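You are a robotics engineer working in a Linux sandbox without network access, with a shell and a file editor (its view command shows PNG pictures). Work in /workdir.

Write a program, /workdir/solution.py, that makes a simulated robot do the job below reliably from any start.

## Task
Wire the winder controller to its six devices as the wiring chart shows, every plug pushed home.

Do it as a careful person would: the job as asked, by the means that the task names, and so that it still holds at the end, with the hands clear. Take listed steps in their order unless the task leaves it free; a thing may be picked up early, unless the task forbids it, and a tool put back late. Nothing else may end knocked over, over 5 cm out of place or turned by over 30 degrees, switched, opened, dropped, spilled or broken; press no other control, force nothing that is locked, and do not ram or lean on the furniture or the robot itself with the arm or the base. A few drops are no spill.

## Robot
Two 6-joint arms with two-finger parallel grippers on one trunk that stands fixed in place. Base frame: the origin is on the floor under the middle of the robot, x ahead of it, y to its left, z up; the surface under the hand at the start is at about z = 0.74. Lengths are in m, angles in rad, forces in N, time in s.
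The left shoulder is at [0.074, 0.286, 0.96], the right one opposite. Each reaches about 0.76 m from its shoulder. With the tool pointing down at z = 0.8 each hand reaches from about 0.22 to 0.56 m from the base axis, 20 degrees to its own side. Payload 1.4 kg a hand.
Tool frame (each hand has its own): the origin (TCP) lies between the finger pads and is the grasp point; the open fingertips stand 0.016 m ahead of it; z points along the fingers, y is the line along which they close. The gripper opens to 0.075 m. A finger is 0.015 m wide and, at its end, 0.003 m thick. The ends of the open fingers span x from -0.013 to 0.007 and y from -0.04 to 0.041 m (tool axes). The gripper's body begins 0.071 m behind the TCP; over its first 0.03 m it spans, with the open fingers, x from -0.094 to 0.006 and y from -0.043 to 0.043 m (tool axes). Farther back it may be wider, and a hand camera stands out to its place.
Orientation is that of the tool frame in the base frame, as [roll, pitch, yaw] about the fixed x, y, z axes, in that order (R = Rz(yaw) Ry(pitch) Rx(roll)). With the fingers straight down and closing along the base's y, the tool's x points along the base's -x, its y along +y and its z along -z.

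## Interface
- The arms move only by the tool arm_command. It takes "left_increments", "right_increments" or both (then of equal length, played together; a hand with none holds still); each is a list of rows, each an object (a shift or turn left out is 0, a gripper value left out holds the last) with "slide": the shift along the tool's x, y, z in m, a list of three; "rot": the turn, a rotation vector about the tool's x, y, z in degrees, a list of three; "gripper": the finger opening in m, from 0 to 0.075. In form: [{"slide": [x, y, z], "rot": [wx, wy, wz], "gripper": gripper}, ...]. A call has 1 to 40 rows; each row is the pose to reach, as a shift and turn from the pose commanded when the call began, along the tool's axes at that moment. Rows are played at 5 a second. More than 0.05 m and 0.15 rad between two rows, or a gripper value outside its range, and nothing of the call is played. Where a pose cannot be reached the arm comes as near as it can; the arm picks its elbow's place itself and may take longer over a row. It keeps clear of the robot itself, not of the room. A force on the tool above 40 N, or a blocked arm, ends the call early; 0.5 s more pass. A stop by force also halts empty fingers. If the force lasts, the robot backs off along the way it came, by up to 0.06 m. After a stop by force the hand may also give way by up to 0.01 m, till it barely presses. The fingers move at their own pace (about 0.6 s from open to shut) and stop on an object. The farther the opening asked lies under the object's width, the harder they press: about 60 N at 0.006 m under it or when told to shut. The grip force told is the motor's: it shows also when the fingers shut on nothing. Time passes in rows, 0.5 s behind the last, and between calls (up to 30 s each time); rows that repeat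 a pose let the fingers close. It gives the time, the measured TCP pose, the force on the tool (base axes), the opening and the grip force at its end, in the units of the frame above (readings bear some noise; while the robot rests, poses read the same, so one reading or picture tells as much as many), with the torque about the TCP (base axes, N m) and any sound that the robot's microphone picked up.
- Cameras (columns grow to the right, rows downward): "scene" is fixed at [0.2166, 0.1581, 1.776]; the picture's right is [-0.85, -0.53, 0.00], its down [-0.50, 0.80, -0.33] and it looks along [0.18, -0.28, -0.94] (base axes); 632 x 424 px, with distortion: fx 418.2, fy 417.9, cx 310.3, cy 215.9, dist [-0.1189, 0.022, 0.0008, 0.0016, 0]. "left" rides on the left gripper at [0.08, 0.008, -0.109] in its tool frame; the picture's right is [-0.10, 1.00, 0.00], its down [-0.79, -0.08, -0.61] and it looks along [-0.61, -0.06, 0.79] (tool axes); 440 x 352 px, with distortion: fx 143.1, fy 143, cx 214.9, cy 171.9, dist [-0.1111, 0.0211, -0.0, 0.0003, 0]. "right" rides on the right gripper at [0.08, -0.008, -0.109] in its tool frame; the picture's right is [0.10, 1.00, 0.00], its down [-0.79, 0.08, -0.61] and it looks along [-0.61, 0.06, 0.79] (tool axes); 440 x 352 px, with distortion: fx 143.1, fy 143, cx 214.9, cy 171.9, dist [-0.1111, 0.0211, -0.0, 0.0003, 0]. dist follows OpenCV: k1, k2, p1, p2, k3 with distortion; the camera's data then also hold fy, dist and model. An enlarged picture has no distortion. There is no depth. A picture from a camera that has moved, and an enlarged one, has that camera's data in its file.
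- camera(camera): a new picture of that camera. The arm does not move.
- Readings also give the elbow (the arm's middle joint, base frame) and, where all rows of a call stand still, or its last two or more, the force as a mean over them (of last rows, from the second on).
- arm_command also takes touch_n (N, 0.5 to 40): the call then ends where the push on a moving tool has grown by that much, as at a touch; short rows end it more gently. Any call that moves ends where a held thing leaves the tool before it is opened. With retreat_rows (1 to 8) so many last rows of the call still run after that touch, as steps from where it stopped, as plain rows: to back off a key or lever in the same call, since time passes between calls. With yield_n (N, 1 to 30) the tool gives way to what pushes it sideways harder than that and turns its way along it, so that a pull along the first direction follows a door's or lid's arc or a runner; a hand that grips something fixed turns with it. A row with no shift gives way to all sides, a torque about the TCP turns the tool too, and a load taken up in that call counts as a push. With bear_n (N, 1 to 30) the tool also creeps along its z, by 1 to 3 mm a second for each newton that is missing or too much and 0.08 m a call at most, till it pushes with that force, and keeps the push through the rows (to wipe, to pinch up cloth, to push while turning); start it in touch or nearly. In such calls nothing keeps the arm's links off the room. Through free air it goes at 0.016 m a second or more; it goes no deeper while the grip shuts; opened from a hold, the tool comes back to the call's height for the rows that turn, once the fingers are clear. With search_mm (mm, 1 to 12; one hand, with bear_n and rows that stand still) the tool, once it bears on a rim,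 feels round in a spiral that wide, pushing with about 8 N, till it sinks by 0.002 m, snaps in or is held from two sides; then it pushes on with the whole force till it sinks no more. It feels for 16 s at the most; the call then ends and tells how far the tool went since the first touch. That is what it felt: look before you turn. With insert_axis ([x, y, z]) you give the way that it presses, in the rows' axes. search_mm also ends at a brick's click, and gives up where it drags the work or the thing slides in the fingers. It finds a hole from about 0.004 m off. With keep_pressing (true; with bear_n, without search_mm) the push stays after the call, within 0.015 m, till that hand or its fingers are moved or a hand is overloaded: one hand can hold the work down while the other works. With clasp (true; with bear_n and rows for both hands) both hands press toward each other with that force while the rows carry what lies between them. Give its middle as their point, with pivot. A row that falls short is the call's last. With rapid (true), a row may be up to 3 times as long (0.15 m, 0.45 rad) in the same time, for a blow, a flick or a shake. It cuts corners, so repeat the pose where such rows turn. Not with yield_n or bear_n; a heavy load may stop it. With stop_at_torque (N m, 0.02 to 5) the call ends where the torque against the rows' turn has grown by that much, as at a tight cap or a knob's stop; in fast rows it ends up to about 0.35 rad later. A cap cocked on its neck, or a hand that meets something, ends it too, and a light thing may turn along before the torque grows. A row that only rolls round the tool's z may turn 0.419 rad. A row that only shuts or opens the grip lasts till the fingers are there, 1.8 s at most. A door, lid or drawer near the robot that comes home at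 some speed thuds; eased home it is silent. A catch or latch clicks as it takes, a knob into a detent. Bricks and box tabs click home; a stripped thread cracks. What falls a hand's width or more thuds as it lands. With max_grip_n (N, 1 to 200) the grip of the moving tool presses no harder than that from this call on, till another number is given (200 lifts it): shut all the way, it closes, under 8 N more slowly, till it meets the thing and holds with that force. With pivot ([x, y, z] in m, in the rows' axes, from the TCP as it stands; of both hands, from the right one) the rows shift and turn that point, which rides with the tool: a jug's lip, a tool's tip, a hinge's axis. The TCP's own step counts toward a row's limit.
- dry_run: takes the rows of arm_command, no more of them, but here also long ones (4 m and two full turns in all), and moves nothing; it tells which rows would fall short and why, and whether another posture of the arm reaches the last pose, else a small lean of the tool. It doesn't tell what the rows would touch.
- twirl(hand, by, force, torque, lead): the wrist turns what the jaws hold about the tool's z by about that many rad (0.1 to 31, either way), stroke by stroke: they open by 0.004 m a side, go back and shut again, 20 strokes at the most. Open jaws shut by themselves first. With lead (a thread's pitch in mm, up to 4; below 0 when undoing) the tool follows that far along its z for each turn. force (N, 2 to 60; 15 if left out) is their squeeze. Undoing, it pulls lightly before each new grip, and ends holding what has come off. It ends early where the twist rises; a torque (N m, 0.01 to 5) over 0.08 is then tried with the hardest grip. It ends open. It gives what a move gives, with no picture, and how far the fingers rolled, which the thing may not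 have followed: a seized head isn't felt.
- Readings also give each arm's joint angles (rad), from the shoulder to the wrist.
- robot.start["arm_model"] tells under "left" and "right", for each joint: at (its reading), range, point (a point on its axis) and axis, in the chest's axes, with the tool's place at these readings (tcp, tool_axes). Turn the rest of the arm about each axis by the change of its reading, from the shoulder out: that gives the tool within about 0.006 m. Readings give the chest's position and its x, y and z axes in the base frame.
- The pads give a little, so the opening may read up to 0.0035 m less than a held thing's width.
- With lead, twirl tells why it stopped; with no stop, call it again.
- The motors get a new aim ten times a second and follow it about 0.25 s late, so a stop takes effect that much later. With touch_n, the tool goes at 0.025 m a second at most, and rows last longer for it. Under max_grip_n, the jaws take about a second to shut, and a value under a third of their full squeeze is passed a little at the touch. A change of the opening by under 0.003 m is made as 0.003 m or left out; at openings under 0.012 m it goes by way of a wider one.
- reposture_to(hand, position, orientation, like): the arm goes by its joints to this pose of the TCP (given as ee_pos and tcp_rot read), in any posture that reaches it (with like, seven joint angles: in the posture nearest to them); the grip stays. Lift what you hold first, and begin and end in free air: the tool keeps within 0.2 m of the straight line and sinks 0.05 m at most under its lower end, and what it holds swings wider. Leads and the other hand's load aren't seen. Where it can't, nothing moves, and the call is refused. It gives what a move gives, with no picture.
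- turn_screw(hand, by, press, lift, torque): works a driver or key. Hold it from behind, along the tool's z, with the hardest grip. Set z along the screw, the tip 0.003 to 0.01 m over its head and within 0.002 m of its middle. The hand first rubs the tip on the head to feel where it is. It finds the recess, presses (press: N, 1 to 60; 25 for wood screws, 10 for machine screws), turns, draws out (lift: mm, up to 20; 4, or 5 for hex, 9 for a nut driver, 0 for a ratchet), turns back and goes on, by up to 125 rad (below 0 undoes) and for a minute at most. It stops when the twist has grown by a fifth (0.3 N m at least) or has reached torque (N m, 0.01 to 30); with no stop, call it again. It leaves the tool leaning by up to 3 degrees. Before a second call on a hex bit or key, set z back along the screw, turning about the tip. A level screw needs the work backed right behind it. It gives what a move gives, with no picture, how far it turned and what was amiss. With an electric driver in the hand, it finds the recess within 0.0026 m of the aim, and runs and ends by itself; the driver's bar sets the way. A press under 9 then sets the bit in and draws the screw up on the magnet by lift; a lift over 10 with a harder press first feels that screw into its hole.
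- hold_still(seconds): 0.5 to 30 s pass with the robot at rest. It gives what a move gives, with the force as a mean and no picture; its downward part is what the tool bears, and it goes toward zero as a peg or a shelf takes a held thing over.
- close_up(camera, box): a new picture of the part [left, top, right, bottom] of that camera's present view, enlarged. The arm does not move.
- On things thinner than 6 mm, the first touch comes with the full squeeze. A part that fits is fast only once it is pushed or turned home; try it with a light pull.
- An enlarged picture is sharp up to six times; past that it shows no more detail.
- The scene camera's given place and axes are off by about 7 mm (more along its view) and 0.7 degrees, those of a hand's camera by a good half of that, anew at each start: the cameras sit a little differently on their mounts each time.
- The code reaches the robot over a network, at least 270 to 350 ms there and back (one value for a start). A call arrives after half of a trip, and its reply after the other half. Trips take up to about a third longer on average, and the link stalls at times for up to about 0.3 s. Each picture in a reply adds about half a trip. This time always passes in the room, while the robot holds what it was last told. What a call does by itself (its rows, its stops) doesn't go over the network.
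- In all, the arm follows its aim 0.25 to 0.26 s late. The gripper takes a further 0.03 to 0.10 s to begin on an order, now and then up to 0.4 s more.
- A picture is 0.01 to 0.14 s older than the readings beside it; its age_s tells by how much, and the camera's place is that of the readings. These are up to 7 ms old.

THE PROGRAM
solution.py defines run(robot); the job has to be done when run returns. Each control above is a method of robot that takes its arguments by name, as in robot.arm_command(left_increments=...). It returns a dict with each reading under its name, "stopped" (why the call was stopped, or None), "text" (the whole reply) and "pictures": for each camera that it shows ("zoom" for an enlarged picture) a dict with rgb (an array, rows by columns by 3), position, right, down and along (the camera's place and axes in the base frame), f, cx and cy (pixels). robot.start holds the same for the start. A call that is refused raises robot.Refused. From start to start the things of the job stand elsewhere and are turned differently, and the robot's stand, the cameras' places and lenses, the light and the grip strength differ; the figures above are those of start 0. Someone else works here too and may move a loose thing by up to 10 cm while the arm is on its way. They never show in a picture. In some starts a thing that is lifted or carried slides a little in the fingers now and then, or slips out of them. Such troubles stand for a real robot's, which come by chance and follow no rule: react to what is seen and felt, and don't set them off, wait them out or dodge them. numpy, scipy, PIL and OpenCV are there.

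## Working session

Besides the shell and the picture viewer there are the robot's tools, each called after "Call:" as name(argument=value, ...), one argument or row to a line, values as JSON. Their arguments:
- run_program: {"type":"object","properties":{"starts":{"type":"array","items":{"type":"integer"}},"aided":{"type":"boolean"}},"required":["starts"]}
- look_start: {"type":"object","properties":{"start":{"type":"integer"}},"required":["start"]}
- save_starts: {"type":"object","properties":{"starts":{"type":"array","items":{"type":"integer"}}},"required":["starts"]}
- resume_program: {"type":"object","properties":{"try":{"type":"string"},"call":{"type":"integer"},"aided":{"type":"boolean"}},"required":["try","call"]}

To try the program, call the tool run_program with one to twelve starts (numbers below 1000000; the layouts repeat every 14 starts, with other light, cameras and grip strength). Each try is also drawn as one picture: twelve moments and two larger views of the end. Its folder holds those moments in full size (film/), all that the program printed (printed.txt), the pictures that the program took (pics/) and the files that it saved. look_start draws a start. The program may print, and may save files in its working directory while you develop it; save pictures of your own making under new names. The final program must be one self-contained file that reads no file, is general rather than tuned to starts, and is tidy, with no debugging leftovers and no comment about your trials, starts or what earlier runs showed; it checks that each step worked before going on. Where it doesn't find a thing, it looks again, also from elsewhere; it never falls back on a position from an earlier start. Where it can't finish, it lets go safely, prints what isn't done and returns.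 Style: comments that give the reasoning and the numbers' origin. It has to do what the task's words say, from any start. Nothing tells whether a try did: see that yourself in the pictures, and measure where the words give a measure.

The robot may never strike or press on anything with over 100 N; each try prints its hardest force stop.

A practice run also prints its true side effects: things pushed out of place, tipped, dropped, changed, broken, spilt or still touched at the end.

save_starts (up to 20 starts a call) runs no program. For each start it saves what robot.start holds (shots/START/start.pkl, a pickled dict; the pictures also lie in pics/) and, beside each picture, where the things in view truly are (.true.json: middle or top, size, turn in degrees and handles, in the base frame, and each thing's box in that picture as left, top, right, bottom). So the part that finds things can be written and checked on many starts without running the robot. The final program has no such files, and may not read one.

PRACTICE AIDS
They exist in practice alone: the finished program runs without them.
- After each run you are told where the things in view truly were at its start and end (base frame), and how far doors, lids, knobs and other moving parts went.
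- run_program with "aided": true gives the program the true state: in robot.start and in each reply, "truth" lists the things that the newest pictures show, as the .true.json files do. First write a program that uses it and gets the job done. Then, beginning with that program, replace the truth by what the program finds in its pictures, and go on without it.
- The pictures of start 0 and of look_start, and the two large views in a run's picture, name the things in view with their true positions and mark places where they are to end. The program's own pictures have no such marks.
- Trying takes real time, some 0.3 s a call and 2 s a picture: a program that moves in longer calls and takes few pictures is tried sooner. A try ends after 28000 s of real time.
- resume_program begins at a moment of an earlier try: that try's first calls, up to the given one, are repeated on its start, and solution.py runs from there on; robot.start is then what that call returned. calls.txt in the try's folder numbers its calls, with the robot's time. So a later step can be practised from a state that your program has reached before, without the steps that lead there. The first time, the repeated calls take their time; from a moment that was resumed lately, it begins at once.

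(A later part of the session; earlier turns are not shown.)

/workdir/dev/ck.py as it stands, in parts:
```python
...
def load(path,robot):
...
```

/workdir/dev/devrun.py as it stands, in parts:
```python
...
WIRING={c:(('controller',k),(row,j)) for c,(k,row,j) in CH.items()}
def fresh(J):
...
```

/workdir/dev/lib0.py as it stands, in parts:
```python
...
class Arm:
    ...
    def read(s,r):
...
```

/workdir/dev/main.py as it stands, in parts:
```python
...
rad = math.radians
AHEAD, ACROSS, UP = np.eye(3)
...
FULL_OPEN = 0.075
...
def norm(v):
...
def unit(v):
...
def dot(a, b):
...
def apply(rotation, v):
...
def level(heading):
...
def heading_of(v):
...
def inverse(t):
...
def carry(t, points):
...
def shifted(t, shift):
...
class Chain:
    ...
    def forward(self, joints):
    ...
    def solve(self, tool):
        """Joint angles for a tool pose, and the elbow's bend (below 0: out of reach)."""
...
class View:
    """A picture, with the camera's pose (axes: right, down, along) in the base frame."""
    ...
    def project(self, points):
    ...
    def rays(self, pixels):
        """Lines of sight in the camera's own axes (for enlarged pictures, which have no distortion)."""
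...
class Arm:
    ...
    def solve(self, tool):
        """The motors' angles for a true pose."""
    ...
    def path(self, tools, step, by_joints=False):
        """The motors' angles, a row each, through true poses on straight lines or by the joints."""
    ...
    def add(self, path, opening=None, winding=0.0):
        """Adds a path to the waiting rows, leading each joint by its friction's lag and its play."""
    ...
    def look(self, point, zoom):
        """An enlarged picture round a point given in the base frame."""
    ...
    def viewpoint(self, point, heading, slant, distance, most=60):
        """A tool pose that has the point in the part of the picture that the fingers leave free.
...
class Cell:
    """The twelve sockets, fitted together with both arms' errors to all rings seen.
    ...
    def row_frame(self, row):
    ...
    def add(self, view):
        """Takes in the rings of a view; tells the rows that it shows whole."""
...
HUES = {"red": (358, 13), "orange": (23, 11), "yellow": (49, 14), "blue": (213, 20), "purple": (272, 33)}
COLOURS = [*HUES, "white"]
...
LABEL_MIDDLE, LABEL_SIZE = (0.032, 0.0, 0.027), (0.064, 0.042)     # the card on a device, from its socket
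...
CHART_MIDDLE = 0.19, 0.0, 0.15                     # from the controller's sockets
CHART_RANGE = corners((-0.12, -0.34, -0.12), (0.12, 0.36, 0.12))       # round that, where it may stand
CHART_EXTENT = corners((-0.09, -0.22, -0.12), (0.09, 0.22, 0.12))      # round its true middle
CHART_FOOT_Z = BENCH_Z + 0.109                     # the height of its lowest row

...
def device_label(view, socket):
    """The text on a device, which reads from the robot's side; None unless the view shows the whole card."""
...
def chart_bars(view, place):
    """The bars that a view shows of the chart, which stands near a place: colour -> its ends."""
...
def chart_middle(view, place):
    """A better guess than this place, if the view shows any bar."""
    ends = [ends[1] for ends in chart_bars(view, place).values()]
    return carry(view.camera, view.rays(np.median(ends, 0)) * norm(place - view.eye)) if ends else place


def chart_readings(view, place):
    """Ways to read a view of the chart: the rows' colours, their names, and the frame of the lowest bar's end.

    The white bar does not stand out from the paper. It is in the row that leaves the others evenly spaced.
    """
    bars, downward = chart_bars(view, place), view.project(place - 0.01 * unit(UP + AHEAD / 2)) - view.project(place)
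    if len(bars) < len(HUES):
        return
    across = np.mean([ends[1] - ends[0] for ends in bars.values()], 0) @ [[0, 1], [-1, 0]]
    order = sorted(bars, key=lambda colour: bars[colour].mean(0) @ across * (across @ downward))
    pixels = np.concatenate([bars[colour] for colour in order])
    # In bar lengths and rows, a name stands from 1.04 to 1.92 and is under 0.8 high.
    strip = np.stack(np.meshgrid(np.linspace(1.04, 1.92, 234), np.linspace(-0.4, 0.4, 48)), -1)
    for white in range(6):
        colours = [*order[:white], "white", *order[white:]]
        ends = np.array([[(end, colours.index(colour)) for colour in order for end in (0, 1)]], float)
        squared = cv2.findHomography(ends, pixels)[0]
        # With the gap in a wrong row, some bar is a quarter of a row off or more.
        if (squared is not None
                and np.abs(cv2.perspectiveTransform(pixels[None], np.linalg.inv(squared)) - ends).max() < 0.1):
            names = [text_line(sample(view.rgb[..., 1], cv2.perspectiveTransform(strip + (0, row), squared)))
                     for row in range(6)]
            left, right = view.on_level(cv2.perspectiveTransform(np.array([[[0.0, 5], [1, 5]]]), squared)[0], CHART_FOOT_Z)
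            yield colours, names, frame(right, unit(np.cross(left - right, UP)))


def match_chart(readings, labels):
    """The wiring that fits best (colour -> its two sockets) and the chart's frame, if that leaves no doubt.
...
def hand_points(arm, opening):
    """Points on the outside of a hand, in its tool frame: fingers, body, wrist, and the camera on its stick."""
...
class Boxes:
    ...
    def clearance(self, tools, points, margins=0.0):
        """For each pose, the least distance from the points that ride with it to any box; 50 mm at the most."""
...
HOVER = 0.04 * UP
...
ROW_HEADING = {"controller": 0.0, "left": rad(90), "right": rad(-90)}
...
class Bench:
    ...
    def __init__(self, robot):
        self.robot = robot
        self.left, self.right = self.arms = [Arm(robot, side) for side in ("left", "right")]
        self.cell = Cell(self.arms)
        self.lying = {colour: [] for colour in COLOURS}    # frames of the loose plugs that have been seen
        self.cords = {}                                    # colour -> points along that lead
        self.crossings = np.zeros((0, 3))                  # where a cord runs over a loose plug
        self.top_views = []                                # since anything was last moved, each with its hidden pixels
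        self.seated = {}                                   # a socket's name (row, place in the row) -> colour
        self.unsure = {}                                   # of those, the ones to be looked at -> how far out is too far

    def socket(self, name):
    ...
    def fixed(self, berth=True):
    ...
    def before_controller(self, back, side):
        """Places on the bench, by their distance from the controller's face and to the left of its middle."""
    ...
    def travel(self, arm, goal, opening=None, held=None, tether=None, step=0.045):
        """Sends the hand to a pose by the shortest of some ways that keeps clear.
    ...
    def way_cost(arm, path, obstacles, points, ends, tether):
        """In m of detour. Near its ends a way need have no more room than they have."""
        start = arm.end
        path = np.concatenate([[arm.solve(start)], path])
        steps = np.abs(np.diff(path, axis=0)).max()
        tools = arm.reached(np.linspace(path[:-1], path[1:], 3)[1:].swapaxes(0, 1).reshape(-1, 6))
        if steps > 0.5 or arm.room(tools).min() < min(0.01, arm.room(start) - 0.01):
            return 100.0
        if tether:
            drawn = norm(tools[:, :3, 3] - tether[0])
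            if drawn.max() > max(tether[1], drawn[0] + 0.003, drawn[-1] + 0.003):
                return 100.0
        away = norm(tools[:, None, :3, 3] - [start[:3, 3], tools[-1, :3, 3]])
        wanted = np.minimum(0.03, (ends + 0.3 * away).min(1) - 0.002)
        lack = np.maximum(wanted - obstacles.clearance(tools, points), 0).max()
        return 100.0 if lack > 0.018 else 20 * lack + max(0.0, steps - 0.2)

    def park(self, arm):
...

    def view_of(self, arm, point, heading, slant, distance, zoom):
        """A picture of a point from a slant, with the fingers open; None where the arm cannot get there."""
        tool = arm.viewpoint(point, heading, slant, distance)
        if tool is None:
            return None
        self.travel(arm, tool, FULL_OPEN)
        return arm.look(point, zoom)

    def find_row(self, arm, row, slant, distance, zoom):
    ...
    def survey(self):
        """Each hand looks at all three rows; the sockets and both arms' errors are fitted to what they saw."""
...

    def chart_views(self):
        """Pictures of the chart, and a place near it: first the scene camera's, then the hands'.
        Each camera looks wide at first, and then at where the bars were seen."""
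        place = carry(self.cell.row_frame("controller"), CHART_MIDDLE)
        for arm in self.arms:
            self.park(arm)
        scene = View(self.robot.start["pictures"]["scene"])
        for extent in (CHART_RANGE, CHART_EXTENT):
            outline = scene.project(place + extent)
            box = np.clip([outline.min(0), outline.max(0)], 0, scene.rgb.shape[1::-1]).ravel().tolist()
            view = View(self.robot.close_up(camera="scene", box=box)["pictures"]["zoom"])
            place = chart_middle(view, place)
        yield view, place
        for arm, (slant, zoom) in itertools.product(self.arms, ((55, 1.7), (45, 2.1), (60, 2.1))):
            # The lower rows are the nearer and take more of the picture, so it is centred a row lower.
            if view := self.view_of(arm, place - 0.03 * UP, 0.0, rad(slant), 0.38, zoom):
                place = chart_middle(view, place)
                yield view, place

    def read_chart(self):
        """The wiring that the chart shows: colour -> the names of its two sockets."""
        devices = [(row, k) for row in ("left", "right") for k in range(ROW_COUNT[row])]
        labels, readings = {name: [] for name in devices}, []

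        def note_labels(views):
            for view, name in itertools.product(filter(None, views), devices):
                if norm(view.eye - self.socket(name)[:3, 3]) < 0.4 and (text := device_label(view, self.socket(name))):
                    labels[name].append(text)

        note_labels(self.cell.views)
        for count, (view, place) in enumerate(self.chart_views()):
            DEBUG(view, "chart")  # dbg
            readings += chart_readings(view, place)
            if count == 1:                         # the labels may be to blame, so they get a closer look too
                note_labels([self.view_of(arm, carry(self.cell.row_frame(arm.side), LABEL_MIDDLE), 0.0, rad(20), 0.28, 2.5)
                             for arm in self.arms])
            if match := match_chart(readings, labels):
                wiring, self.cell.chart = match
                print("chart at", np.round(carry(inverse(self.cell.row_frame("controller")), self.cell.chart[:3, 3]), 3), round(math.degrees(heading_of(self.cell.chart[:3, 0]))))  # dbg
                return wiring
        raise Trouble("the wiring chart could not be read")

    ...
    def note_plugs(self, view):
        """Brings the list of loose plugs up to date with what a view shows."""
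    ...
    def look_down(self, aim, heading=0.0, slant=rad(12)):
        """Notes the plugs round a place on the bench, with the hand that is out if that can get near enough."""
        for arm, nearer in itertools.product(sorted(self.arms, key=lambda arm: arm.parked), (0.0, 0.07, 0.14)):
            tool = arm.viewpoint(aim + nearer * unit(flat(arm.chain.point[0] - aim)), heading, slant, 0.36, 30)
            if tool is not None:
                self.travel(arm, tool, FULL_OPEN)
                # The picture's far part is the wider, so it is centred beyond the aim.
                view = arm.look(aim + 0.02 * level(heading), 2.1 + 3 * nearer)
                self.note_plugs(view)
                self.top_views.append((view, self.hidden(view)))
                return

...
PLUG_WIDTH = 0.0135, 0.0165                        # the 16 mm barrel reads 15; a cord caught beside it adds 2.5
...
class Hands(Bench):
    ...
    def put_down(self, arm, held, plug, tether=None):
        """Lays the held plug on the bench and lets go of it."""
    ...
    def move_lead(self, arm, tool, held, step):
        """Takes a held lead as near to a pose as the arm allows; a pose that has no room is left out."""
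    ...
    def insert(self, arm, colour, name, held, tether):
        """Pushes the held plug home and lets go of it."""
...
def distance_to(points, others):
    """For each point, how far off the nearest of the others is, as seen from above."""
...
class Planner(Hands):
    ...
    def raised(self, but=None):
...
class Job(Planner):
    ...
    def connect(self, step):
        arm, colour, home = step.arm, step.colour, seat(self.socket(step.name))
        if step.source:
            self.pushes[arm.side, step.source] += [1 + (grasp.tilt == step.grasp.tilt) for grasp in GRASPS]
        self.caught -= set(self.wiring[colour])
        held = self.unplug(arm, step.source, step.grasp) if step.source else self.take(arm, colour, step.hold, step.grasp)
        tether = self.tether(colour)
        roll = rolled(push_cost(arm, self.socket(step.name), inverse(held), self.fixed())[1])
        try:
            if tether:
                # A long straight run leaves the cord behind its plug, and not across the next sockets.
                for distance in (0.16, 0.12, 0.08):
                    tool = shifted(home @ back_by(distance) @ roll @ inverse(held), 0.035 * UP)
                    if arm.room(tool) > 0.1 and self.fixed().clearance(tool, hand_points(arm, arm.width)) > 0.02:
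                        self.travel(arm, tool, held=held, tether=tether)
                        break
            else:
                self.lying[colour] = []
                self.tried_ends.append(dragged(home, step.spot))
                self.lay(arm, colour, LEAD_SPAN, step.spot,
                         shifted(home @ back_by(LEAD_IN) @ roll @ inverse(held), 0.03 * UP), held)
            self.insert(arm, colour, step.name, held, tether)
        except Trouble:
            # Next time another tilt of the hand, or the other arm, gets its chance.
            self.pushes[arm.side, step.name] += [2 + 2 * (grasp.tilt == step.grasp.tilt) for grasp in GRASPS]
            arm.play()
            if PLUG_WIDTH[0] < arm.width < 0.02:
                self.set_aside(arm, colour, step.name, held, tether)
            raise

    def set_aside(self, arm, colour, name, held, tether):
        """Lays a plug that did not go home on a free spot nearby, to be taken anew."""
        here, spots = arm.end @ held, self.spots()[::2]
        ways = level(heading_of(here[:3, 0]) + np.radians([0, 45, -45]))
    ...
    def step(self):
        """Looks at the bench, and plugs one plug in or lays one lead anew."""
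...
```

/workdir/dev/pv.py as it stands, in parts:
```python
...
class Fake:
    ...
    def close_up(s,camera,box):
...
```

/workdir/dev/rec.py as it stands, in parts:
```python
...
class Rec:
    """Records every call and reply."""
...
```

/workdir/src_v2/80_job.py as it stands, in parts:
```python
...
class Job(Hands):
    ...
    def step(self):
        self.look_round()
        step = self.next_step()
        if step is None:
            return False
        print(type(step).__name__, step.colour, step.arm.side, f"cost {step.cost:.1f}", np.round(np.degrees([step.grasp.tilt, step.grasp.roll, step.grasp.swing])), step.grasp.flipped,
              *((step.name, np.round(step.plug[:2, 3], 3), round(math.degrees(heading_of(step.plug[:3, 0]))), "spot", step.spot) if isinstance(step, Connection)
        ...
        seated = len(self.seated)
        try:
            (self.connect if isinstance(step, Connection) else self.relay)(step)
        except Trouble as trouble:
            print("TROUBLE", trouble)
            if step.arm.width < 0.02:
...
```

View /workdir/v/m.png

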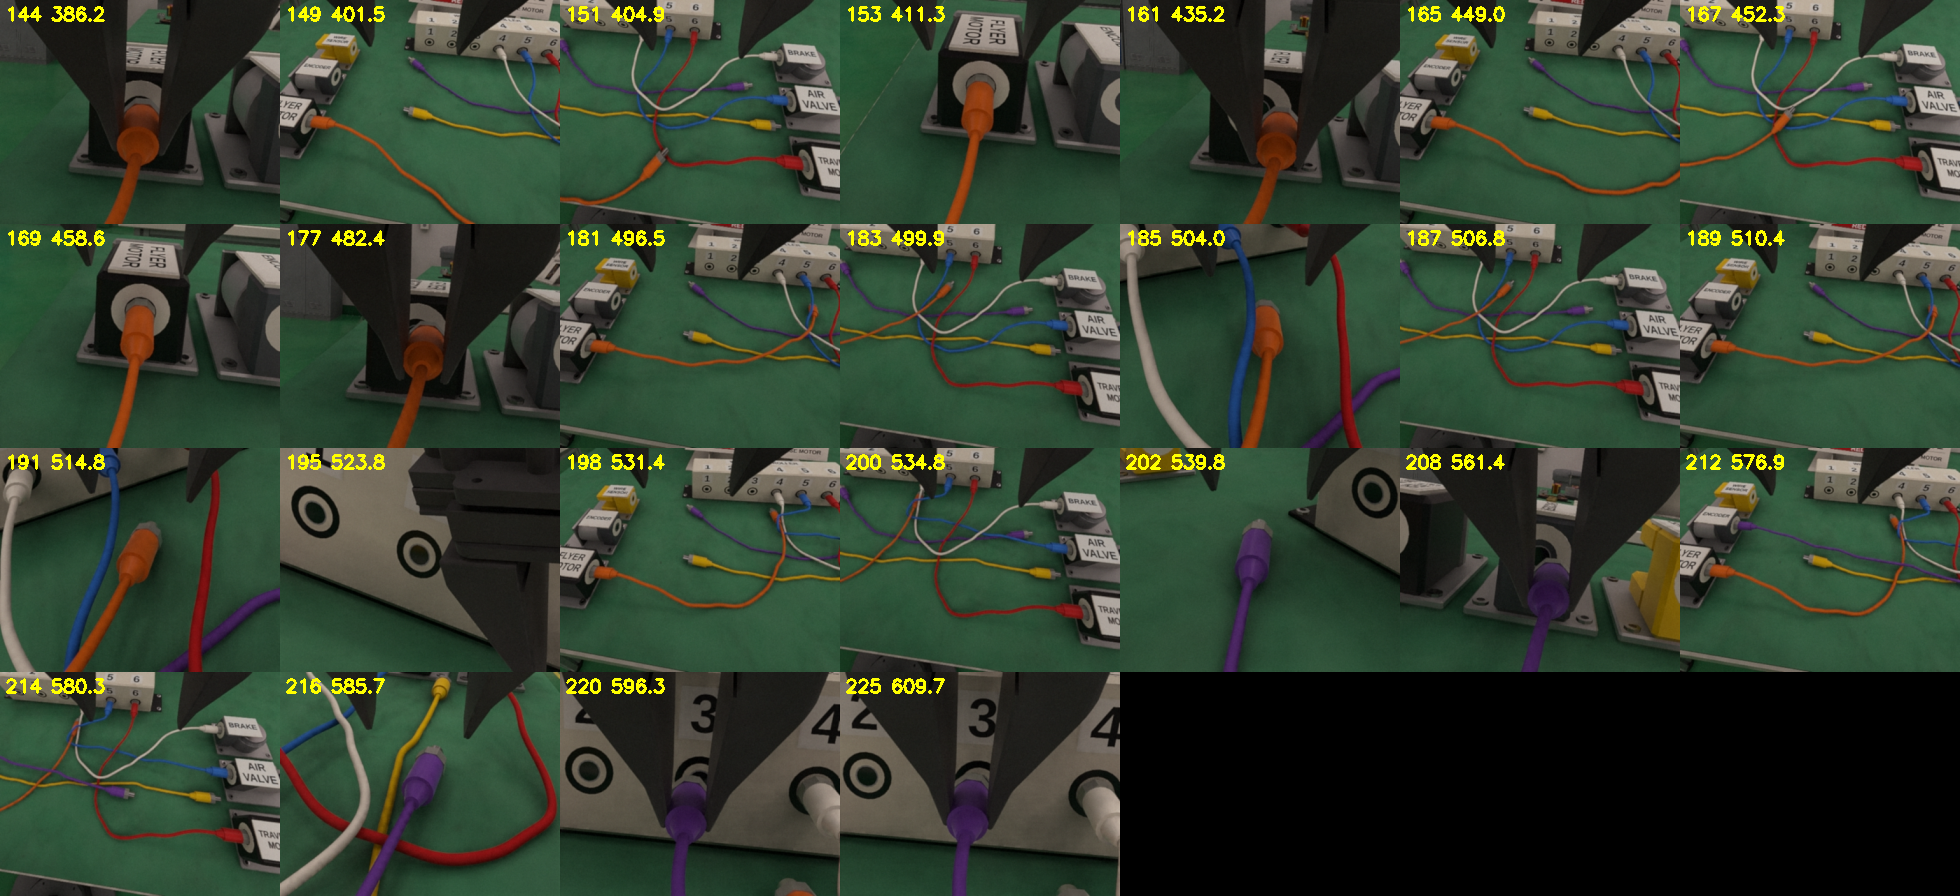

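```bash
cd /workdir; rm -rf src_v12; cp -r src src_v12; python - <<'EOF'
def sub(f,a,b):
    s=open(f).read(); assert s.count(a)==1,(f,a,s.count(a)); open(f,'w').write(s.replace(a,b))
B='src/60_bench.py'; H='src/70_hands.py'; P='src/80_job.py'; R='src/90_run.py'; C='src/47_chart.py'
sub(C,'''CHART_FOOT_Z = ''','''CHART_UPWARD = unit(UP + AHEAD / 2)                # along its sheet
CHART_FOOT_Z = ''')
sub(C,'''view.project(place - 0.01 * unit(UP + AHEAD / 2))''','''view.project(place - 0.01 * CHART_UPWARD)''')
sub(C,'''    """A better guess than this place, if the view shows any bar."""
    ends = [ends[1] for ends in chart_bars(view, place).values()]
    return carry(view.camera, view.rays(np.median(ends, 0)) * norm(place - view.eye)) if ends else place
''','''    """A better guess than this place, in the leaning plane through it. Any bar tells how far to the side
    the chart stands; only all of them together tell the height of its middle."""
    ends = [ends[1] for ends in chart_bars(view, place).values()]
    if not ends:
        return place
    sight, normal = apply(view.camera[:3, :3], view.rays(np.median(ends, 0))), np.cross(ACROSS, CHART_UPWARD)
    seen = view.eye + sight * dot(place - view.eye, normal) / dot(sight, normal)
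    return seen if len(ends) == len(HUES) else place + (seen - place) * ACROSS
''')
sub(B,'''    def view_of(self, arm, point, heading, slant, distance, zoom):
        """A picture of a point from a slant, with the fingers open; None where the arm cannot get there."""
        tool = arm.viewpoint(point, heading, slant, distance)
        if tool is None:
            return None
        self.travel(arm, tool, FULL_OPEN)
        return arm.look(point, zoom)
''','''    def view_from(self, arm, tool, point, zoom):
        """A picture of a point from a viewpoint, with the fingers open; None where the hand cannot get there."""
        if tool is None or self.fixed(berth=False).clearance(tool, hand_points(arm, FULL_OPEN)) < 0:
            return None
        try:
            self.travel(arm, tool, FULL_OPEN)
            return arm.look(point, zoom)
        except Trouble as trouble:                 # other viewpoints remain
            print("Trouble:", trouble)
            return None

    def view_of(self, arm, point, heading, slant, distance, zoom):
        return self.view_from(arm, arm.viewpoint(point, heading, slant, distance), point, zoom)
''')
sub(B,'''    def chart_views(self):
        """Pictures of the chart, and a place near it: first the scene camera's, then the hands'.
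        Each camera looks wide at first, and then at where the bars were seen."""
        place = carry(self.cell.row_frame("controller"), CHART_MIDDLE)
        for arm in self.arms:
            self.park(arm)
        scene = View(self.robot.start["pictures"]["scene"])
        for extent in (CHART_RANGE, CHART_EXTENT):
            outline = scene.project(place + extent)
            box = np.clip([outline.min(0), outline.max(0)], 0, scene.rgb.shape[1::-1]).ravel().tolist()
            view = View(self.robot.close_up(camera="scene", box=box)["pictures"]["zoom"])
            place = chart_middle(view, place)
        yield view, place
        for arm, (slant, zoom) in itertools.product(self.arms, ((55, 1.7), (45, 2.1), (60, 2.1))):
            # The lower rows are the nearer and take more of the picture, so it is centred a row lower.
            if view := self.view_of(arm, place - 0.03 * UP, 0.0, rad(slant), 0.38, zoom):
                place = chart_middle(view, place)
                yield view, place
''','''    def scene_view(self, place):
        """The scene camera's picture of the chart, and a better place for that."""
        for extent in (CHART_RANGE, CHART_EXTENT):
            outline = self.scene.project(place + extent)
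            box = np.clip([outline.min(0), outline.max(0)], 0, self.scene.rgb.shape[1::-1]).ravel().tolist()
            view = View(self.robot.close_up(camera="scene", box=box)["pictures"]["zoom"])
            place = chart_middle(view, place)
        return view, place

    def chart_views(self):
        """Pictures of the chart, each with a place near it: the scene camera's and a hand's by turns.
        Each camera looks wide at first, and then at where the bars were seen."""
        for arm in self.arms:
            self.park(arm)
        view, place = self.scene_view(carry(self.cell.row_frame("controller"), CHART_MIDDLE))
        yield view, place
        # At rest, the arm next to the scene camera may hide the chart from it; so that arm moves out first.
        arms = sorted(self.arms, key=lambda arm: norm(arm.rest[:3, 3] - self.scene.eye))
        for arm, (slant, zoom) in itertools.product(arms, ((55, 1.7), (45, 2.1), (60, 2.1))):
            # The lower rows are the nearer and take more of the picture, so it is centred a row lower.
            if view := self.view_of(arm, place - 0.03 * UP, 0.0, rad(slant), 0.38, zoom):
                place = chart_middle(view, place)
                yield view, place
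                view, place = self.scene_view(place)
                yield view, place
''')
sub(B,'''            if count == 1: ''','''            if count == 2: ''')
sub(B,'''        self.cell = Cell(self.arms)
        self.lying =''','''        self.scene = View(robot.start["pictures"]["scene"])
        self.cell = Cell(self.arms)
        self.lying =''')
sub(B,'''            if tool is not None:
                self.travel(arm, tool, FULL_OPEN)
                # The picture's far part is the wider, so it is centred beyond the aim.
                view = arm.look(aim + 0.02 * level(heading), 2.1 + 3 * nearer)
                self.note_plugs(view)
''','''            # The picture's far part is the wider, so it is centred beyond the aim.
            if view := self.view_from(arm, tool, aim + 0.02 * level(heading), 2.1 + 3 * nearer):
                self.note_plugs(view)
''')
sub(R,'''            if tether:
                # A long straight run''','''            if tether:
                # Arches stand up to 45 mm high: next to one, a plug that was lifted by 40 mm would hook it.
                if distance_to(step.hold[None, :3, 3], self.raised(colour))[0] < 0.08:
                    self.move_lead(arm, shifted(arm.end, HOVER), held, 0.02)
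                # A long straight run''')
sub(R,'''        except Trouble:
            # Next time another tilt''','''        except Trouble as trouble:
            # Next time another tilt''')
sub(R,'''            if PLUG_WIDTH[0] < arm.width < 0.02:
                self.set_aside(arm, colour, step.name, held, tether)
            raise
''','''            if PLUG_WIDTH[0] < arm.width < 0.02:
                if tether and isinstance(trouble, Caught):     # what holds the hand back is slack where the plug lay
                    self.put_down(arm, held, step.hold @ step.grasp.take @ held, tether)
                else:
                    self.set_aside(arm, colour, step.name, held, tether)
            raise
''')
EOF
sh dev/build.sh; cat dev/full.py | head -30; cat dev/ck.py; cd dev; cat > t94.py <<'EOF'
from devrun import *
import main
for L in range(14):
    J=fresh(ck.load(f'/workdir/dev/first/L{L}.ck',None)); J.cell.chart=None; C=J.cell.row_frame('controller'); out=[]
    for arm in J.arms:
        for dy in (-0.13,0,0.08):
            s=''
            for slant in (55,45,60):
                for a in J.arms: a.waiting=[]; a.parked=True; a.aim=None; a.joints=a.solve(a.rest); a.reading=a.chain.forward(a.joints); a.command=a.reading.copy()
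                t=arm.viewpoint(carry(C,np.add(CHART_MIDDLE,[0,dy,-0.03])),0.0,rad(slant),0.38)
                if t is None: s+='   -'; continue
                c=J.fixed(berth=False).clearance(t,hand_points(arm,FULL_OPEN))
                try: J.travel(arm,t,FULL_OPEN); ok=' '
                except Trouble: ok='!'
                s+=f'{c*1000:3.0f}{ok}'
            out.append(arm.side[0]+s)
    print(L,' | '.join(out))
EOF
python t94.py
```

```text
import sys
sys.path.insert(0,'/workdir/dev')
from devrun import *
def run(robot):
    robot=rec.Rec(robot); rec.quiet()
    J=Job(robot); J.work(); ck.save(J,'end')
    print('wiring right' if J.wiring==WIRING else ('WIRING WRONG',J.wiring))
import pickle,os,numpy as np
def save(job,name):
    r=job.robot; job.robot=None
    for a in job.arms: a.robot=None
    views=job.cell.views; job.cell.views=[]; job.top_views=[]
    pickle.dump(job,open(name+'.ck','wb')); job.cell.views=views
    job.robot=r
    for a in job.arms: a.robot=r
    print('checkpoint',name,'after call',getattr(r,'n',None))
def load(path,robot):
    job=pickle.load(open(path,'rb')); job.robot=robot
    for a in job.arms: a.robot=robot
    return job
0 l 50    - 50  | l 50  39  50  | l 50  50  50  | r 22  22  37  | r 50  50  37  | r 50  50  50 
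1 l 50  13  50  | l 50  39  50  | l 50  50  50  | r 21  21  37  | r 21  21  37  | r 50  50  37 
2 l 50 -29  50  | l 50  36  50  | l 50  50  50  | r 22  22  37  | r 22  22  37  | r 18  18  37 
3 l 50  10  50  | l 50  50  50  | l 50  50  38  | r 22  22  37  | r 18  18  37  | r 50  50  50 
4 l 50    - 50  | l 50  39  50  | l 50  50  50  | r 18  18  37  | r 50  50  37  | r 50  50  50 
5 l 50  12  50  | l 50  50  50  | l 50  50  38  | r 22  22  37  | r 18  18  37  | r 50  50  36 
6 l 50   9  50  | l 50  50  50  | l 50  50  37  | r 22  -1  37  | r 22  22  37  | r 22  22  37 
7 l 50   9  50  | l 50  50  50  | l 50  50  37  | r 22  -2  37  | r 22  22  37  | r 18  18  37 
8 l 50    - 50  | l 50  40  50  | l 50  50  50  | r 18  18  37  | r 50  50  37  | r 50  50  50 
9 l 50  12  50  | l 50  50  50  | l 50  50  38  | r 22  22  37  | r 22  22  37  | r 18  18  37 
10 l 50  12  50  | l 50  38  50  | l 50  50  37  | r 23  23  38  | r 19  19  38  | r 50  50  38 
11 l 50    - 50  | l 50  39  50  | l 50  50  50  | r 22  22  37  | r 50  50  37  | r 50  50  36 
12 l 39  39  50  | l 50  50  37  | l 19  19  38  | r 22  22  37  | r 22  22  37  | r 50  50  37 
13 l 50   8  50  | l 50  50  50  | l 50  50  38  | r 22  22  37  | r 22  22  37  | r 50  50  37 
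```

```bash
cd /workdir/dev; cat > t95.py <<'EOF'
from devrun import *
import main
for L in range(14):
    J=fresh(ck.load(f'/workdir/dev/first/L{L}.ck',None)); J.seated={n:c for c in COLOURS for n in WIRING[c]}
    res={}
    def vf(arm,tool,point,zoom):
        if tool is not None: res.setdefault(tag,[]).append(float(J.fixed(berth=False).clearance(tool,hand_points(arm,FULL_OPEN))))
    J.view_from=vf
    tag='down'
    for back,side,heading,slant in ((0.17,0.17,0,12),(0.17,-0.17,0,12),(0.24, 0.15, 90, 20), (0.24, -0.15, -90, 20), (0.0, 0.3, 0, 22),(0.0, -0.3, 0, 22), (0.25, 0.0, 0, 5), (0.1, 0.0, 40, 30), (0.1, 0.0, -40, 30)):
        J.look_down(J.before_controller(back,side),rad(heading),rad(slant))
    tag='inspect'
    for name in (('controller',1),('controller',4),('left',1),('right',1)):
        middle=J.socket(name); arm=min(J.arms,key=lambda arm: norm(arm.chain.point[0]-middle[:3,3]))
        for swing in (0,25,-25): J.view_of(arm,carry(middle,-0.01*AHEAD),heading_of(middle[:3,0])+rad(swing),rad(35),0.27,2.6)
    has=J.cell.chart is not None; J.cell.chart=None; J.seated={}
    tag='survey'
    looks = {J.right: [("controller", 0, 62, 0.36, 1.9), ("controller", 20, 52, 0.3, 2), ("right", 0, 52, 0.3, 2),("right", 30, 48, 0.28, 2), ("left", 0, 60, 0.4, 2.4)],
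             J.left: [("right", 0, 62, 0.45, 3), ("controller", -20, 62, 0.34, 1.9), ("left", 0, 46, 0.3, 2),("left", -35, 50, 0.3, 2)]}
    for arm in looks:
        for row,swing,slant,d,z in looks[arm]: J.view_of(arm,J.cell.row_frame(row)[:3,3],ROW_HEADING[row]+rad(swing),rad(slant),d,z)
    tag='label'
    for arm in J.arms: J.view_of(arm, carry(J.cell.row_frame(arm.side), LABEL_MIDDLE), 0.0, rad(20), 0.28, 2.5)
    print(L,has,{k:(len(v),np.round(np.sort(v)[:4]*1000).astype(int).tolist()) for k,v in res.items()})
EOF
python t95.py
```

```text
0 False {'down': (47, [50, 50, 50, 50]), 'inspect': (12, [3, 9, 15, 36]), 'survey': (9, [50, 50, 50, 50]), 'label': (2, [50, 50])}
1 True {'down': (48, [50, 50, 50, 50]), 'inspect': (12, [50, 50, 50, 50]), 'survey': (9, [50, 50, 50, 50]), 'label': (2, [50, 50])}
2 False {'down': (43, [4, 4, 50, 50]), 'inspect': (12, [3, 3, 10, 10]), 'survey': (9, [50, 50, 50, 50]), 'label': (2, [50, 50])}
3 False {'down': (49, [5, 5, 50, 50]), 'inspect': (12, [3, 3, 10, 10]), 'survey': (9, [50, 50, 50, 50]), 'label': (2, [50, 50])}
4 True {'down': (47, [50, 50, 50, 50]), 'inspect': (12, [39, 48, 50, 50]), 'survey': (9, [50, 50, 50, 50]), 'label': (2, [50, 50])}
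5 True {'down': (49, [-20, 46, 50, 50]), 'inspect': (12, [10, 32, 37, 41]), 'survey': (9, [50, 50, 50, 50]), 'label': (2, [50, 50])}
6 False {'down': (48, [4, 4, 50, 50]), 'inspect': (12, [3, 3, 9, 9]), 'survey': (9, [50, 50, 50, 50]), 'label': (2, [50, 50])}
7 False {'down': (48, [4, 5, 50, 50]), 'inspect': (12, [3, 3, 9, 9]), 'survey': (9, [50, 50, 50, 50]), 'label': (2, [50, 50])}
8 False {'down': (47, [50, 50, 50, 50]), 'inspect': (12, [3, 9, 16, 36]), 'survey': (9, [50, 50, 50, 50]), 'label': (2, [50, 50])}
9 False {'down': (47, [3, 4, 50, 50]), 'inspect': (12, [2, 2, 9, 9]), 'survey': (9, [50, 50, 50, 50]), 'label': (2, [50, 50])}
10 False {'down': (48, [5, 5, 50, 50]), 'inspect': (12, [3, 10, 10, 36]), 'survey': (9, [50, 50, 50, 50]), 'label': (2, [50, 50])}
11 True {'down': (48, [50, 50, 50, 50]), 'inspect': (12, [47, 50, 50, 50]), 'survey': (9, [50, 50, 50, 50]), 'label': (2, [50, 50])}
12 True {'down': (47, [1, 50, 50, 50]), 'inspect': (12, [43, 50, 50, 50]), 'survey': (9, [50, 50, 50, 50]), 'label': (2, [50, 50])}
13 True {'down': (46, [50, 50, 50, 50]), 'inspect': (12, [50, 50, 50, 50]), 'survey': (9, [50, 50, 50, 50]), 'label': (2, [50, 50])}
```

```bash
cd /workdir; cat > solution.py <<'EOF'
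import sys
sys.path.insert(0,'/workdir/dev')
from devrun import *
import main,io,contextlib
def run(robot):
    robot=rec.Rec(robot); J=Job(robot); J.survey()
    devices=[(row,k) for row in ("left","right") for k in range(3)]; labels={n:[] for n in devices}
    for view,name in itertools.product(J.cell.views,devices):
        if norm(view.eye-J.socket(name)[:3,3])<0.4 and (text:=device_label(view,J.socket(name))): labels[name].append(text)
    C=inverse(J.cell.row_frame('controller'))
    for k,(v,place) in enumerate(J.chart_views()):
        m=match_chart(list(chart_readings(v,place)),labels)
        print(k,v.arm.side if hasattr(v,'arm') else 'scene',len(chart_bars(v,place)),np.round(carry(C,place),3),m and (m[0]==WIRING,np.round((C@m[1])[:3,3],3)))
        if k>=8: break
EOF
```

```text
(no output)
```

Call:
run_program(
  starts=[133,114,3,12],
  aided=true,
)

```text
start 133: the program ran to its end; ended at 76 s after 47 calls; force stops 0; side effects: none; picture: runs/047_start133/film.png
truly, at the start (base frame, m): orange lead middle [0.258, -0.034, 0.743]; orange plug middle [0.265, 0.2, 0.748], turned -2.0 degrees; orange plug middle [0.251, -0.268, 0.748], turned 178.0 degrees; purple lead middle [0.426, -0.168, 0.744]; purple plug middle [0.455, 0.064, 0.748], turned -5.0 degrees; purple plug middle [0.422, -0.401, 0.748], turned -174.0 degrees; yellow lead middle [0.294, -0.146, 0.743]; yellow plug middle [0.285, 0.088, 0.748], turned 2.0 degrees; yellow plug middle [0.302, -0.38, 0.748], turned -178.0 degrees; red lead middle [0.203, -0.124, 0.743]; red plug middle [0.186, 0.109, 0.748], turned 4.0 degrees; red plug middle [0.219, -0.358, 0.748], turned -176.0 degrees; blue lead middle [0.438, -0.086, 0.743]; blue plug middle [0.409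, 0.144, 0.748], turned 0.0 degrees; blue plug middle [0.453, -0.316, 0.748], turned 177.0 degrees; white lead middle [0.353, -0.033, 0.743]
truly, at the end (base frame, m): orange lead middle [0.258, -0.034, 0.743]; orange plug middle [0.265, 0.2, 0.748], turned -2.0 degrees; orange plug middle [0.251, -0.268, 0.748], turned 178.0 degrees; purple lead middle [0.426, -0.168, 0.744]; purple plug middle [0.455, 0.064, 0.748], turned -5.0 degrees; purple plug middle [0.422, -0.401, 0.748], turned -174.0 degrees; yellow lead middle [0.294, -0.146, 0.743]; yellow plug middle [0.285, 0.088, 0.748], turned 2.0 degrees; yellow plug middle [0.302, -0.38, 0.748], turned -178.0 degrees; red lead middle [0.203, -0.124, 0.743]; red plug middle [0.186, 0.109, 0.748], turned 4.0 degrees; red plug middle [0.219, -0.358, 0.748], turned -176.0 degrees; blue lead middle [0.438, -0.086, 0.743]; blue plug middle [0.409, 0.144, 0.748], turned 0.0 degrees; blue plug middle [0.453, -0.316, 0.748], turned 177.0 degrees; white lead middle [0.353, -0.033, 0.743]
survey: misfit 0.25 {'controller': [0.468, -0.101, -0.005, -0.006], 'right': [0.321, -0.441, -1.578, -0.007], 'left': [0.324, 0.241, 1.567, -0.005]}
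0 scene 1 [ 0.191 -0.124  0.15 ] None
chart ['yellow', 'orange', 'purple', 'white', 'blue', 'red'] [-0.18  0.92  0.86  0.85  0.86  0.82] 0.43
1 right 5 [ 0.196 -0.12   0.162] None
chart ['yellow', 'orange', 'purple', 'white', 'blue', 'red'] [0.6  0.84 0.82 0.77 0.85 0.73] 1.0
2 scene 5 [ 0.195 -0.128  0.158] (True, array([ 0.125, -0.148,  0.067]))
chart ['yellow', 'orange', 'purple', 'white', 'blue', 'red'] [0.79 0.91 0.86 0.79 0.86 0.82] 1.0
3 right 5 [ 0.196 -0.121  0.161] (True, array([ 0.132, -0.132,  0.067]))
chart ['yellow', 'orange', 'purple', 'white', 'blue', 'red'] [0.8  0.93 0.8  0.78 0.87 0.8 ] 1.0
4 scene 5 [ 0.195 -0.128  0.158] (True, array([ 0.126, -0.148,  0.067]))
chart ['yellow', 'orange', 'purple', 'white', 'blue', 'red'] [0.84 0.9  0.84 0.83 0.85 0.81] 1.0
5 right 5 [ 0.196 -0.121  0.161] (True, array([ 0.13 , -0.132,  0.067]))
chart ['yellow', 'orange', 'purple', 'white', 'blue', 'red'] [0.81 0.93 0.8  0.77 0.88 0.81] 1.0
6 scene 5 [ 0.195 -0.128  0.158] (True, array([ 0.126, -0.148,  0.067]))
7 left 5 [ 0.198 -0.119  0.164] None
8 scene 1 [ 0.198 -0.124  0.164] None

start 114: the program crashed; ended at 51 s after 27 calls; force stops 0; side effects: none; picture: runs/047_start114/film.png
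truly, at the start (base frame, m): orange lead middle [0.286, -0.022, 0.743]; orange plug middle [0.298, 0.212, 0.748], turned -3.0 degrees; orange plug middle [0.275, -0.256, 0.748], turned 177.0 degrees; purple lead middle [0.41, -0.134, 0.744]; purple plug middle [0.46, 0.094, 0.748], turned -8.0 degrees; purple plug middle [0.375, -0.364, 0.748], turned -177.0 degrees; yellow lead middle [0.305, -0.154, 0.743]; yellow plug middle [0.297, 0.08, 0.748], turned -1.0 degrees; yellow plug middle [0.318, -0.388, 0.748], turned -177.0 degrees; red lead middle [0.221, -0.077, 0.743]; red plug middle [0.234, 0.157, 0.748], turned -3.0 degrees; red plug middle [0.207, -0.31, 0.748], turned 177.0 degrees; blue lead middle [0.408, -0.069, 0.744]; blue plug middle [0.401, 0.164, 0.748], turned -5.0 degrees; blue plug middle [0.426, -0.301, 0.748], turned -177.0 degrees; white lead middle [0.411, -0.013, 0.743]
truly, at the end (base frame, m): orange lead middle [0.286, -0.022, 0.743]; orange plug middle [0.298, 0.212, 0.748], turned -3.0 degrees; orange plug middle [0.275, -0.256, 0.748], turned 177.0 degrees; purple lead middle [0.41, -0.134, 0.744]; purple plug middle [0.46, 0.094, 0.748], turned -8.0 degrees; purple plug middle [0.375, -0.364, 0.748], turned -177.0 degrees; yellow lead middle [0.305, -0.154, 0.743]; yellow plug middle [0.297, 0.08, 0.748], turned -1.0 degrees; yellow plug middle [0.318, -0.388, 0.748], turned -177.0 degrees; red lead middle [0.221, -0.077, 0.743]; red plug middle [0.234, 0.157, 0.748], turned -3.0 degrees; red plug middle [0.207, -0.31, 0.748], turned 177.0 degrees; blue lead middle [0.408, -0.069, 0.744]; blue plug middle [0.401, 0.164, 0.748], turned -5.0 degrees; blue plug middle [0.426, -0.301, 0.748], turned -177.0 degrees; white lead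 middle [0.411, -0.013, 0.743]
survey: misfit 0.24 {'controller': [0.487, -0.1, -0.005, -0.005], 'right': [0.341, -0.441, -1.578, -0.006], 'left': [0.343, 0.24, 1.568, -0.002]}
Traceback (most recent call last):
  File "solution.py", line 11, in run
    for k,(v,place) in enumerate(J.chart_views()):
                       ~~~~~~~~~^^^^^^^^^^^^^^^^^
  File "/workdir/dev/main.py", line 1503, in chart_views
    self.park(arm)
    ~~~~~~~~~^^^^^
  File "/workdir/dev/main.py", line 1426, in park
    arm.arrive()
    ~~~~~~~~~~^^
  File "/workdir/dev/main.py", line 419, in arrive
    raise Trouble(f"the {self.side} hand was stopped on its way: {self.hitch}")
main.Trouble: the left hand was stopped on its way: row 16 (row 16: joint 4 at its end (1 is at the shoulder); short by 0.005 m and 0.017 rad)

start 3: the program ran to its end; ended at 75 s after 46 calls; force stops 0; side effects: none; picture: runs/047_start3/film.png
truly, at the start (base frame, m): orange lead middle [0.321, 0.0, 0.743]; orange plug middle [0.327, 0.234, 0.748], turned -2.0 degrees; orange plug middle [0.314, -0.233, 0.748], turned 178.0 degrees; purple lead middle [0.471, -0.119, 0.744]; purple plug middle [0.43, 0.111, 0.749], turned 19.0 degrees; purple plug middle [0.507, -0.35, 0.748], turned -167.0 degrees; yellow lead middle [0.377, -0.1, 0.743]; yellow plug middle [0.351, 0.132, 0.748], turned 7.0 degrees; yellow plug middle [0.404, -0.333, 0.748], turned -174.0 degrees; red lead middle [0.275, -0.079, 0.743]; red plug middle [0.24, 0.153, 0.748], turned 8.0 degrees; red plug middle [0.309, -0.31, 0.748], turned -172.0 degrees; blue lead middle [0.514, 0.058, 0.743]; blue plug middle [0.537, 0.291, 0.748], turned -8.0 degrees; blue plug middle [0.496, -0.175, 0.748], turned 178.0 degrees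; white lead middle [0.453, 0.015, 0.744]
truly, at the end (base frame, m): orange lead middle [0.321, 0.0, 0.743]; orange plug middle [0.327, 0.234, 0.748], turned -2.0 degrees; orange plug middle [0.314, -0.233, 0.748], turned 178.0 degrees; purple lead middle [0.471, -0.119, 0.744]; purple plug middle [0.43, 0.111, 0.749], turned 19.0 degrees; purple plug middle [0.507, -0.35, 0.748], turned -167.0 degrees; yellow lead middle [0.377, -0.1, 0.743]; yellow plug middle [0.351, 0.132, 0.748], turned 7.0 degrees; yellow plug middle [0.404, -0.333, 0.748], turned -174.0 degrees; red lead middle [0.275, -0.079, 0.743]; red plug middle [0.24, 0.153, 0.748], turned 8.0 degrees; red plug middle [0.309, -0.31, 0.748], turned -172.0 degrees; blue lead middle [0.514, 0.058, 0.743]; blue plug middle [0.537, 0.291, 0.748], turned -8.0 degrees; blue plug middle [0.496, -0.175, 0.748], turned 178.0 degrees; white lead middle [0.453, 0.015, 0.744]
survey: misfit 0.24 {'controller': [0.512, -0.053, -0.013, -0.002], 'right': [0.365, -0.394, -1.585, -0.007], 'left': [0.369, 0.288, 1.567, -0.004]}
chart ['yellow', 'orange', 'purple', 'white', 'blue', 'red'] [0.78 0.92 0.68 0.89 0.84 0.83] 1.0
0 scene 5 [ 0.19  -0.142  0.147] (True, array([ 0.127, -0.095,  0.067]))
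1 left 5 [ 0.196 -0.13   0.159] None
chart ['yellow', 'orange', 'purple', 'white', 'blue', 'red'] [0.78 0.91 0.69 0.89 0.86 0.85] 1.0
2 scene 5 [ 0.19  -0.142  0.147] (True, array([ 0.127, -0.096,  0.067]))
3 left 5 [ 0.194 -0.147  0.155] None
chart ['yellow', 'orange', 'purple', 'white', 'blue', 'red'] [0.81 0.92 0.7  0.89 0.85 0.84] 1.0
4 scene 5 [ 0.19  -0.142  0.147] (True, array([ 0.127, -0.096,  0.067]))
chart ['yellow', 'orange', 'purple', 'white', 'blue', 'red'] [0.81 0.92 0.7  0.88 0.85 0.81] 1.0
5 left 5 [ 0.196 -0.131  0.159] (True, array([ 0.12 , -0.106,  0.067]))
chart ['yellow', 'orange', 'purple', 'white', 'blue', 'red'] [0.78 0.92 0.69 0.89 0.83 0.85] 1.0
6 scene 5 [ 0.19  -0.143  0.147] (True, array([ 0.127, -0.095,  0.067]))
chart ['yellow', 'orange', 'purple', 'white', 'blue', 'red'] [0.82 0.92 0.71 0.86 0.87 0.74] 1.0
7 right 5 [ 0.195 -0.122  0.156] (True, array([ 0.123, -0.104,  0.067]))
chart ['yellow', 'orange', 'purple', 'white', 'blue', 'red'] [0.79 0.92 0.68 0.89 0.86 0.85] 1.0
8 scene 5 [ 0.19  -0.143  0.147] (True, array([ 0.127, -0.096,  0.067]))

start 12: the program ran to its end; ended at 80 s after 46 calls; force stops 0; side effects: none; picture: runs/047_start12/film.png
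truly, at the start (base frame, m): orange lead middle [0.279, 0.027, 0.744]; orange plug middle [0.298, 0.26, 0.748], turned -4.0 degrees; orange plug middle [0.246, -0.204, 0.749], turned 169.0 degrees; purple lead middle [0.379, -0.101, 0.743]; purple plug middle [0.356, 0.132, 0.748], turned 6.0 degrees; purple plug middle [0.401, -0.334, 0.748], turned -174.0 degrees; yellow lead middle [0.264, -0.093, 0.743]; yellow plug middle [0.273, 0.139, 0.748], turned -4.0 degrees; yellow plug middle [0.27, -0.326, 0.748], turned 176.0 degrees; red lead middle [0.205, -0.051, 0.743]; red plug middle [0.212, 0.183, 0.748], turned -2.0 degrees; red plug middle [0.197, -0.284, 0.748], turned 178.0 degrees; blue lead middle [0.426, -0.09, 0.743]; blue plug middle [0.395, 0.142, 0.748], turned 8.0 degrees; blue plug middle [0.457, -0.322, 0.748], turned -172.0 degrees; white lead middle [0.332, -0.079, 0.743]
truly, at the end (base frame, m): orange lead middle [0.279, 0.027, 0.744]; orange plug middle [0.298, 0.26, 0.748], turned -4.0 degrees; orange plug middle [0.246, -0.204, 0.749], turned 169.0 degrees; purple lead middle [0.379, -0.101, 0.743]; purple plug middle [0.356, 0.132, 0.748], turned 6.0 degrees; purple plug middle [0.401, -0.334, 0.748], turned -174.0 degrees; yellow lead middle [0.264, -0.093, 0.743]; yellow plug middle [0.273, 0.139, 0.748], turned -4.0 degrees; yellow plug middle [0.27, -0.326, 0.748], turned 176.0 degrees; red lead middle [0.205, -0.051, 0.743]; red plug middle [0.212, 0.183, 0.748], turned -2.0 degrees; red plug middle [0.197, -0.284, 0.748], turned 178.0 degrees; blue lead middle [0.426, -0.09, 0.743]; blue plug middle [0.395, 0.142, 0.748], turned 8.0 degrees; blue plug middle [0.457, -0.322, 0.748], turned -172.0 degrees; white lead middle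 [0.332, -0.079, 0.743]
survey: misfit 0.25 {'controller': [0.481, -0.054, -0.001, -0.006], 'right': [0.336, -0.393, -1.574, -0.008], 'left': [0.335, 0.289, 1.574, -0.0]}
chart ['yellow', 'orange', 'purple', 'white', 'blue', 'red'] [0.49 0.92 0.65 0.92 0.85 0.83] 1.0
0 scene 5 [ 0.197 -0.129  0.164] (True, array([ 0.14 , -0.106,  0.067]))
chart ['yellow', 'orange', 'purple', 'white', 'blue', 'red'] [0.56 0.92 0.66 0.92 0.87 0.77] 1.0
1 left 5 [ 0.198 -0.125  0.167] (True, array([ 0.146, -0.108,  0.067]))
chart ['yellow', 'orange', 'purple', 'white', 'blue', 'red'] [0.49 0.91 0.65 0.91 0.86 0.8 ] 1.0
2 scene 5 [ 0.197 -0.129  0.164] (True, array([ 0.141, -0.106,  0.067]))
chart ['yellow', 'orange', 'purple', 'white', 'blue', 'red'] [0.53 0.9  0.68 0.9  0.89 0.79] 1.0
3 left 5 [ 0.199 -0.125  0.167] (True, array([ 0.147, -0.108,  0.067]))
chart ['yellow', 'orange', 'purple', 'white', 'blue', 'red'] [0.49 0.91 0.65 0.91 0.87 0.81] 1.0
4 scene 5 [ 0.197 -0.128  0.164] (True, array([ 0.141, -0.106,  0.067]))
chart ['yellow', 'orange', 'purple', 'white', 'blue', 'red'] [0.53 0.9  0.68 0.91 0.86 0.8 ] 1.0
5 left 5 [ 0.198 -0.124  0.166] (True, array([ 0.145, -0.106,  0.067]))
chart ['yellow', 'orange', 'purple', 'white', 'blue', 'red'] [0.48 0.91 0.65 0.91 0.85 0.83] 1.0
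6 scene 5 [ 0.197 -0.129  0.164] (True, array([ 0.141, -0.106,  0.067]))
chart ['yellow', 'orange', 'purple', 'white', 'blue', 'red'] [0.5  0.9  0.68 0.91 0.87 0.77] 1.0
7 right 5 [ 0.199 -0.125  0.168] (True, array([ 0.147, -0.107,  0.067]))
chart ['yellow', 'orange', 'purple', 'white', 'blue', 'red'] [0.49 0.91 0.65 0.91 0.87 0.8 ] 1.0
8 scene 5 [ 0.197 -0.128  0.164] (True, array([ 0.14 , -0.106,  0.067]))
```

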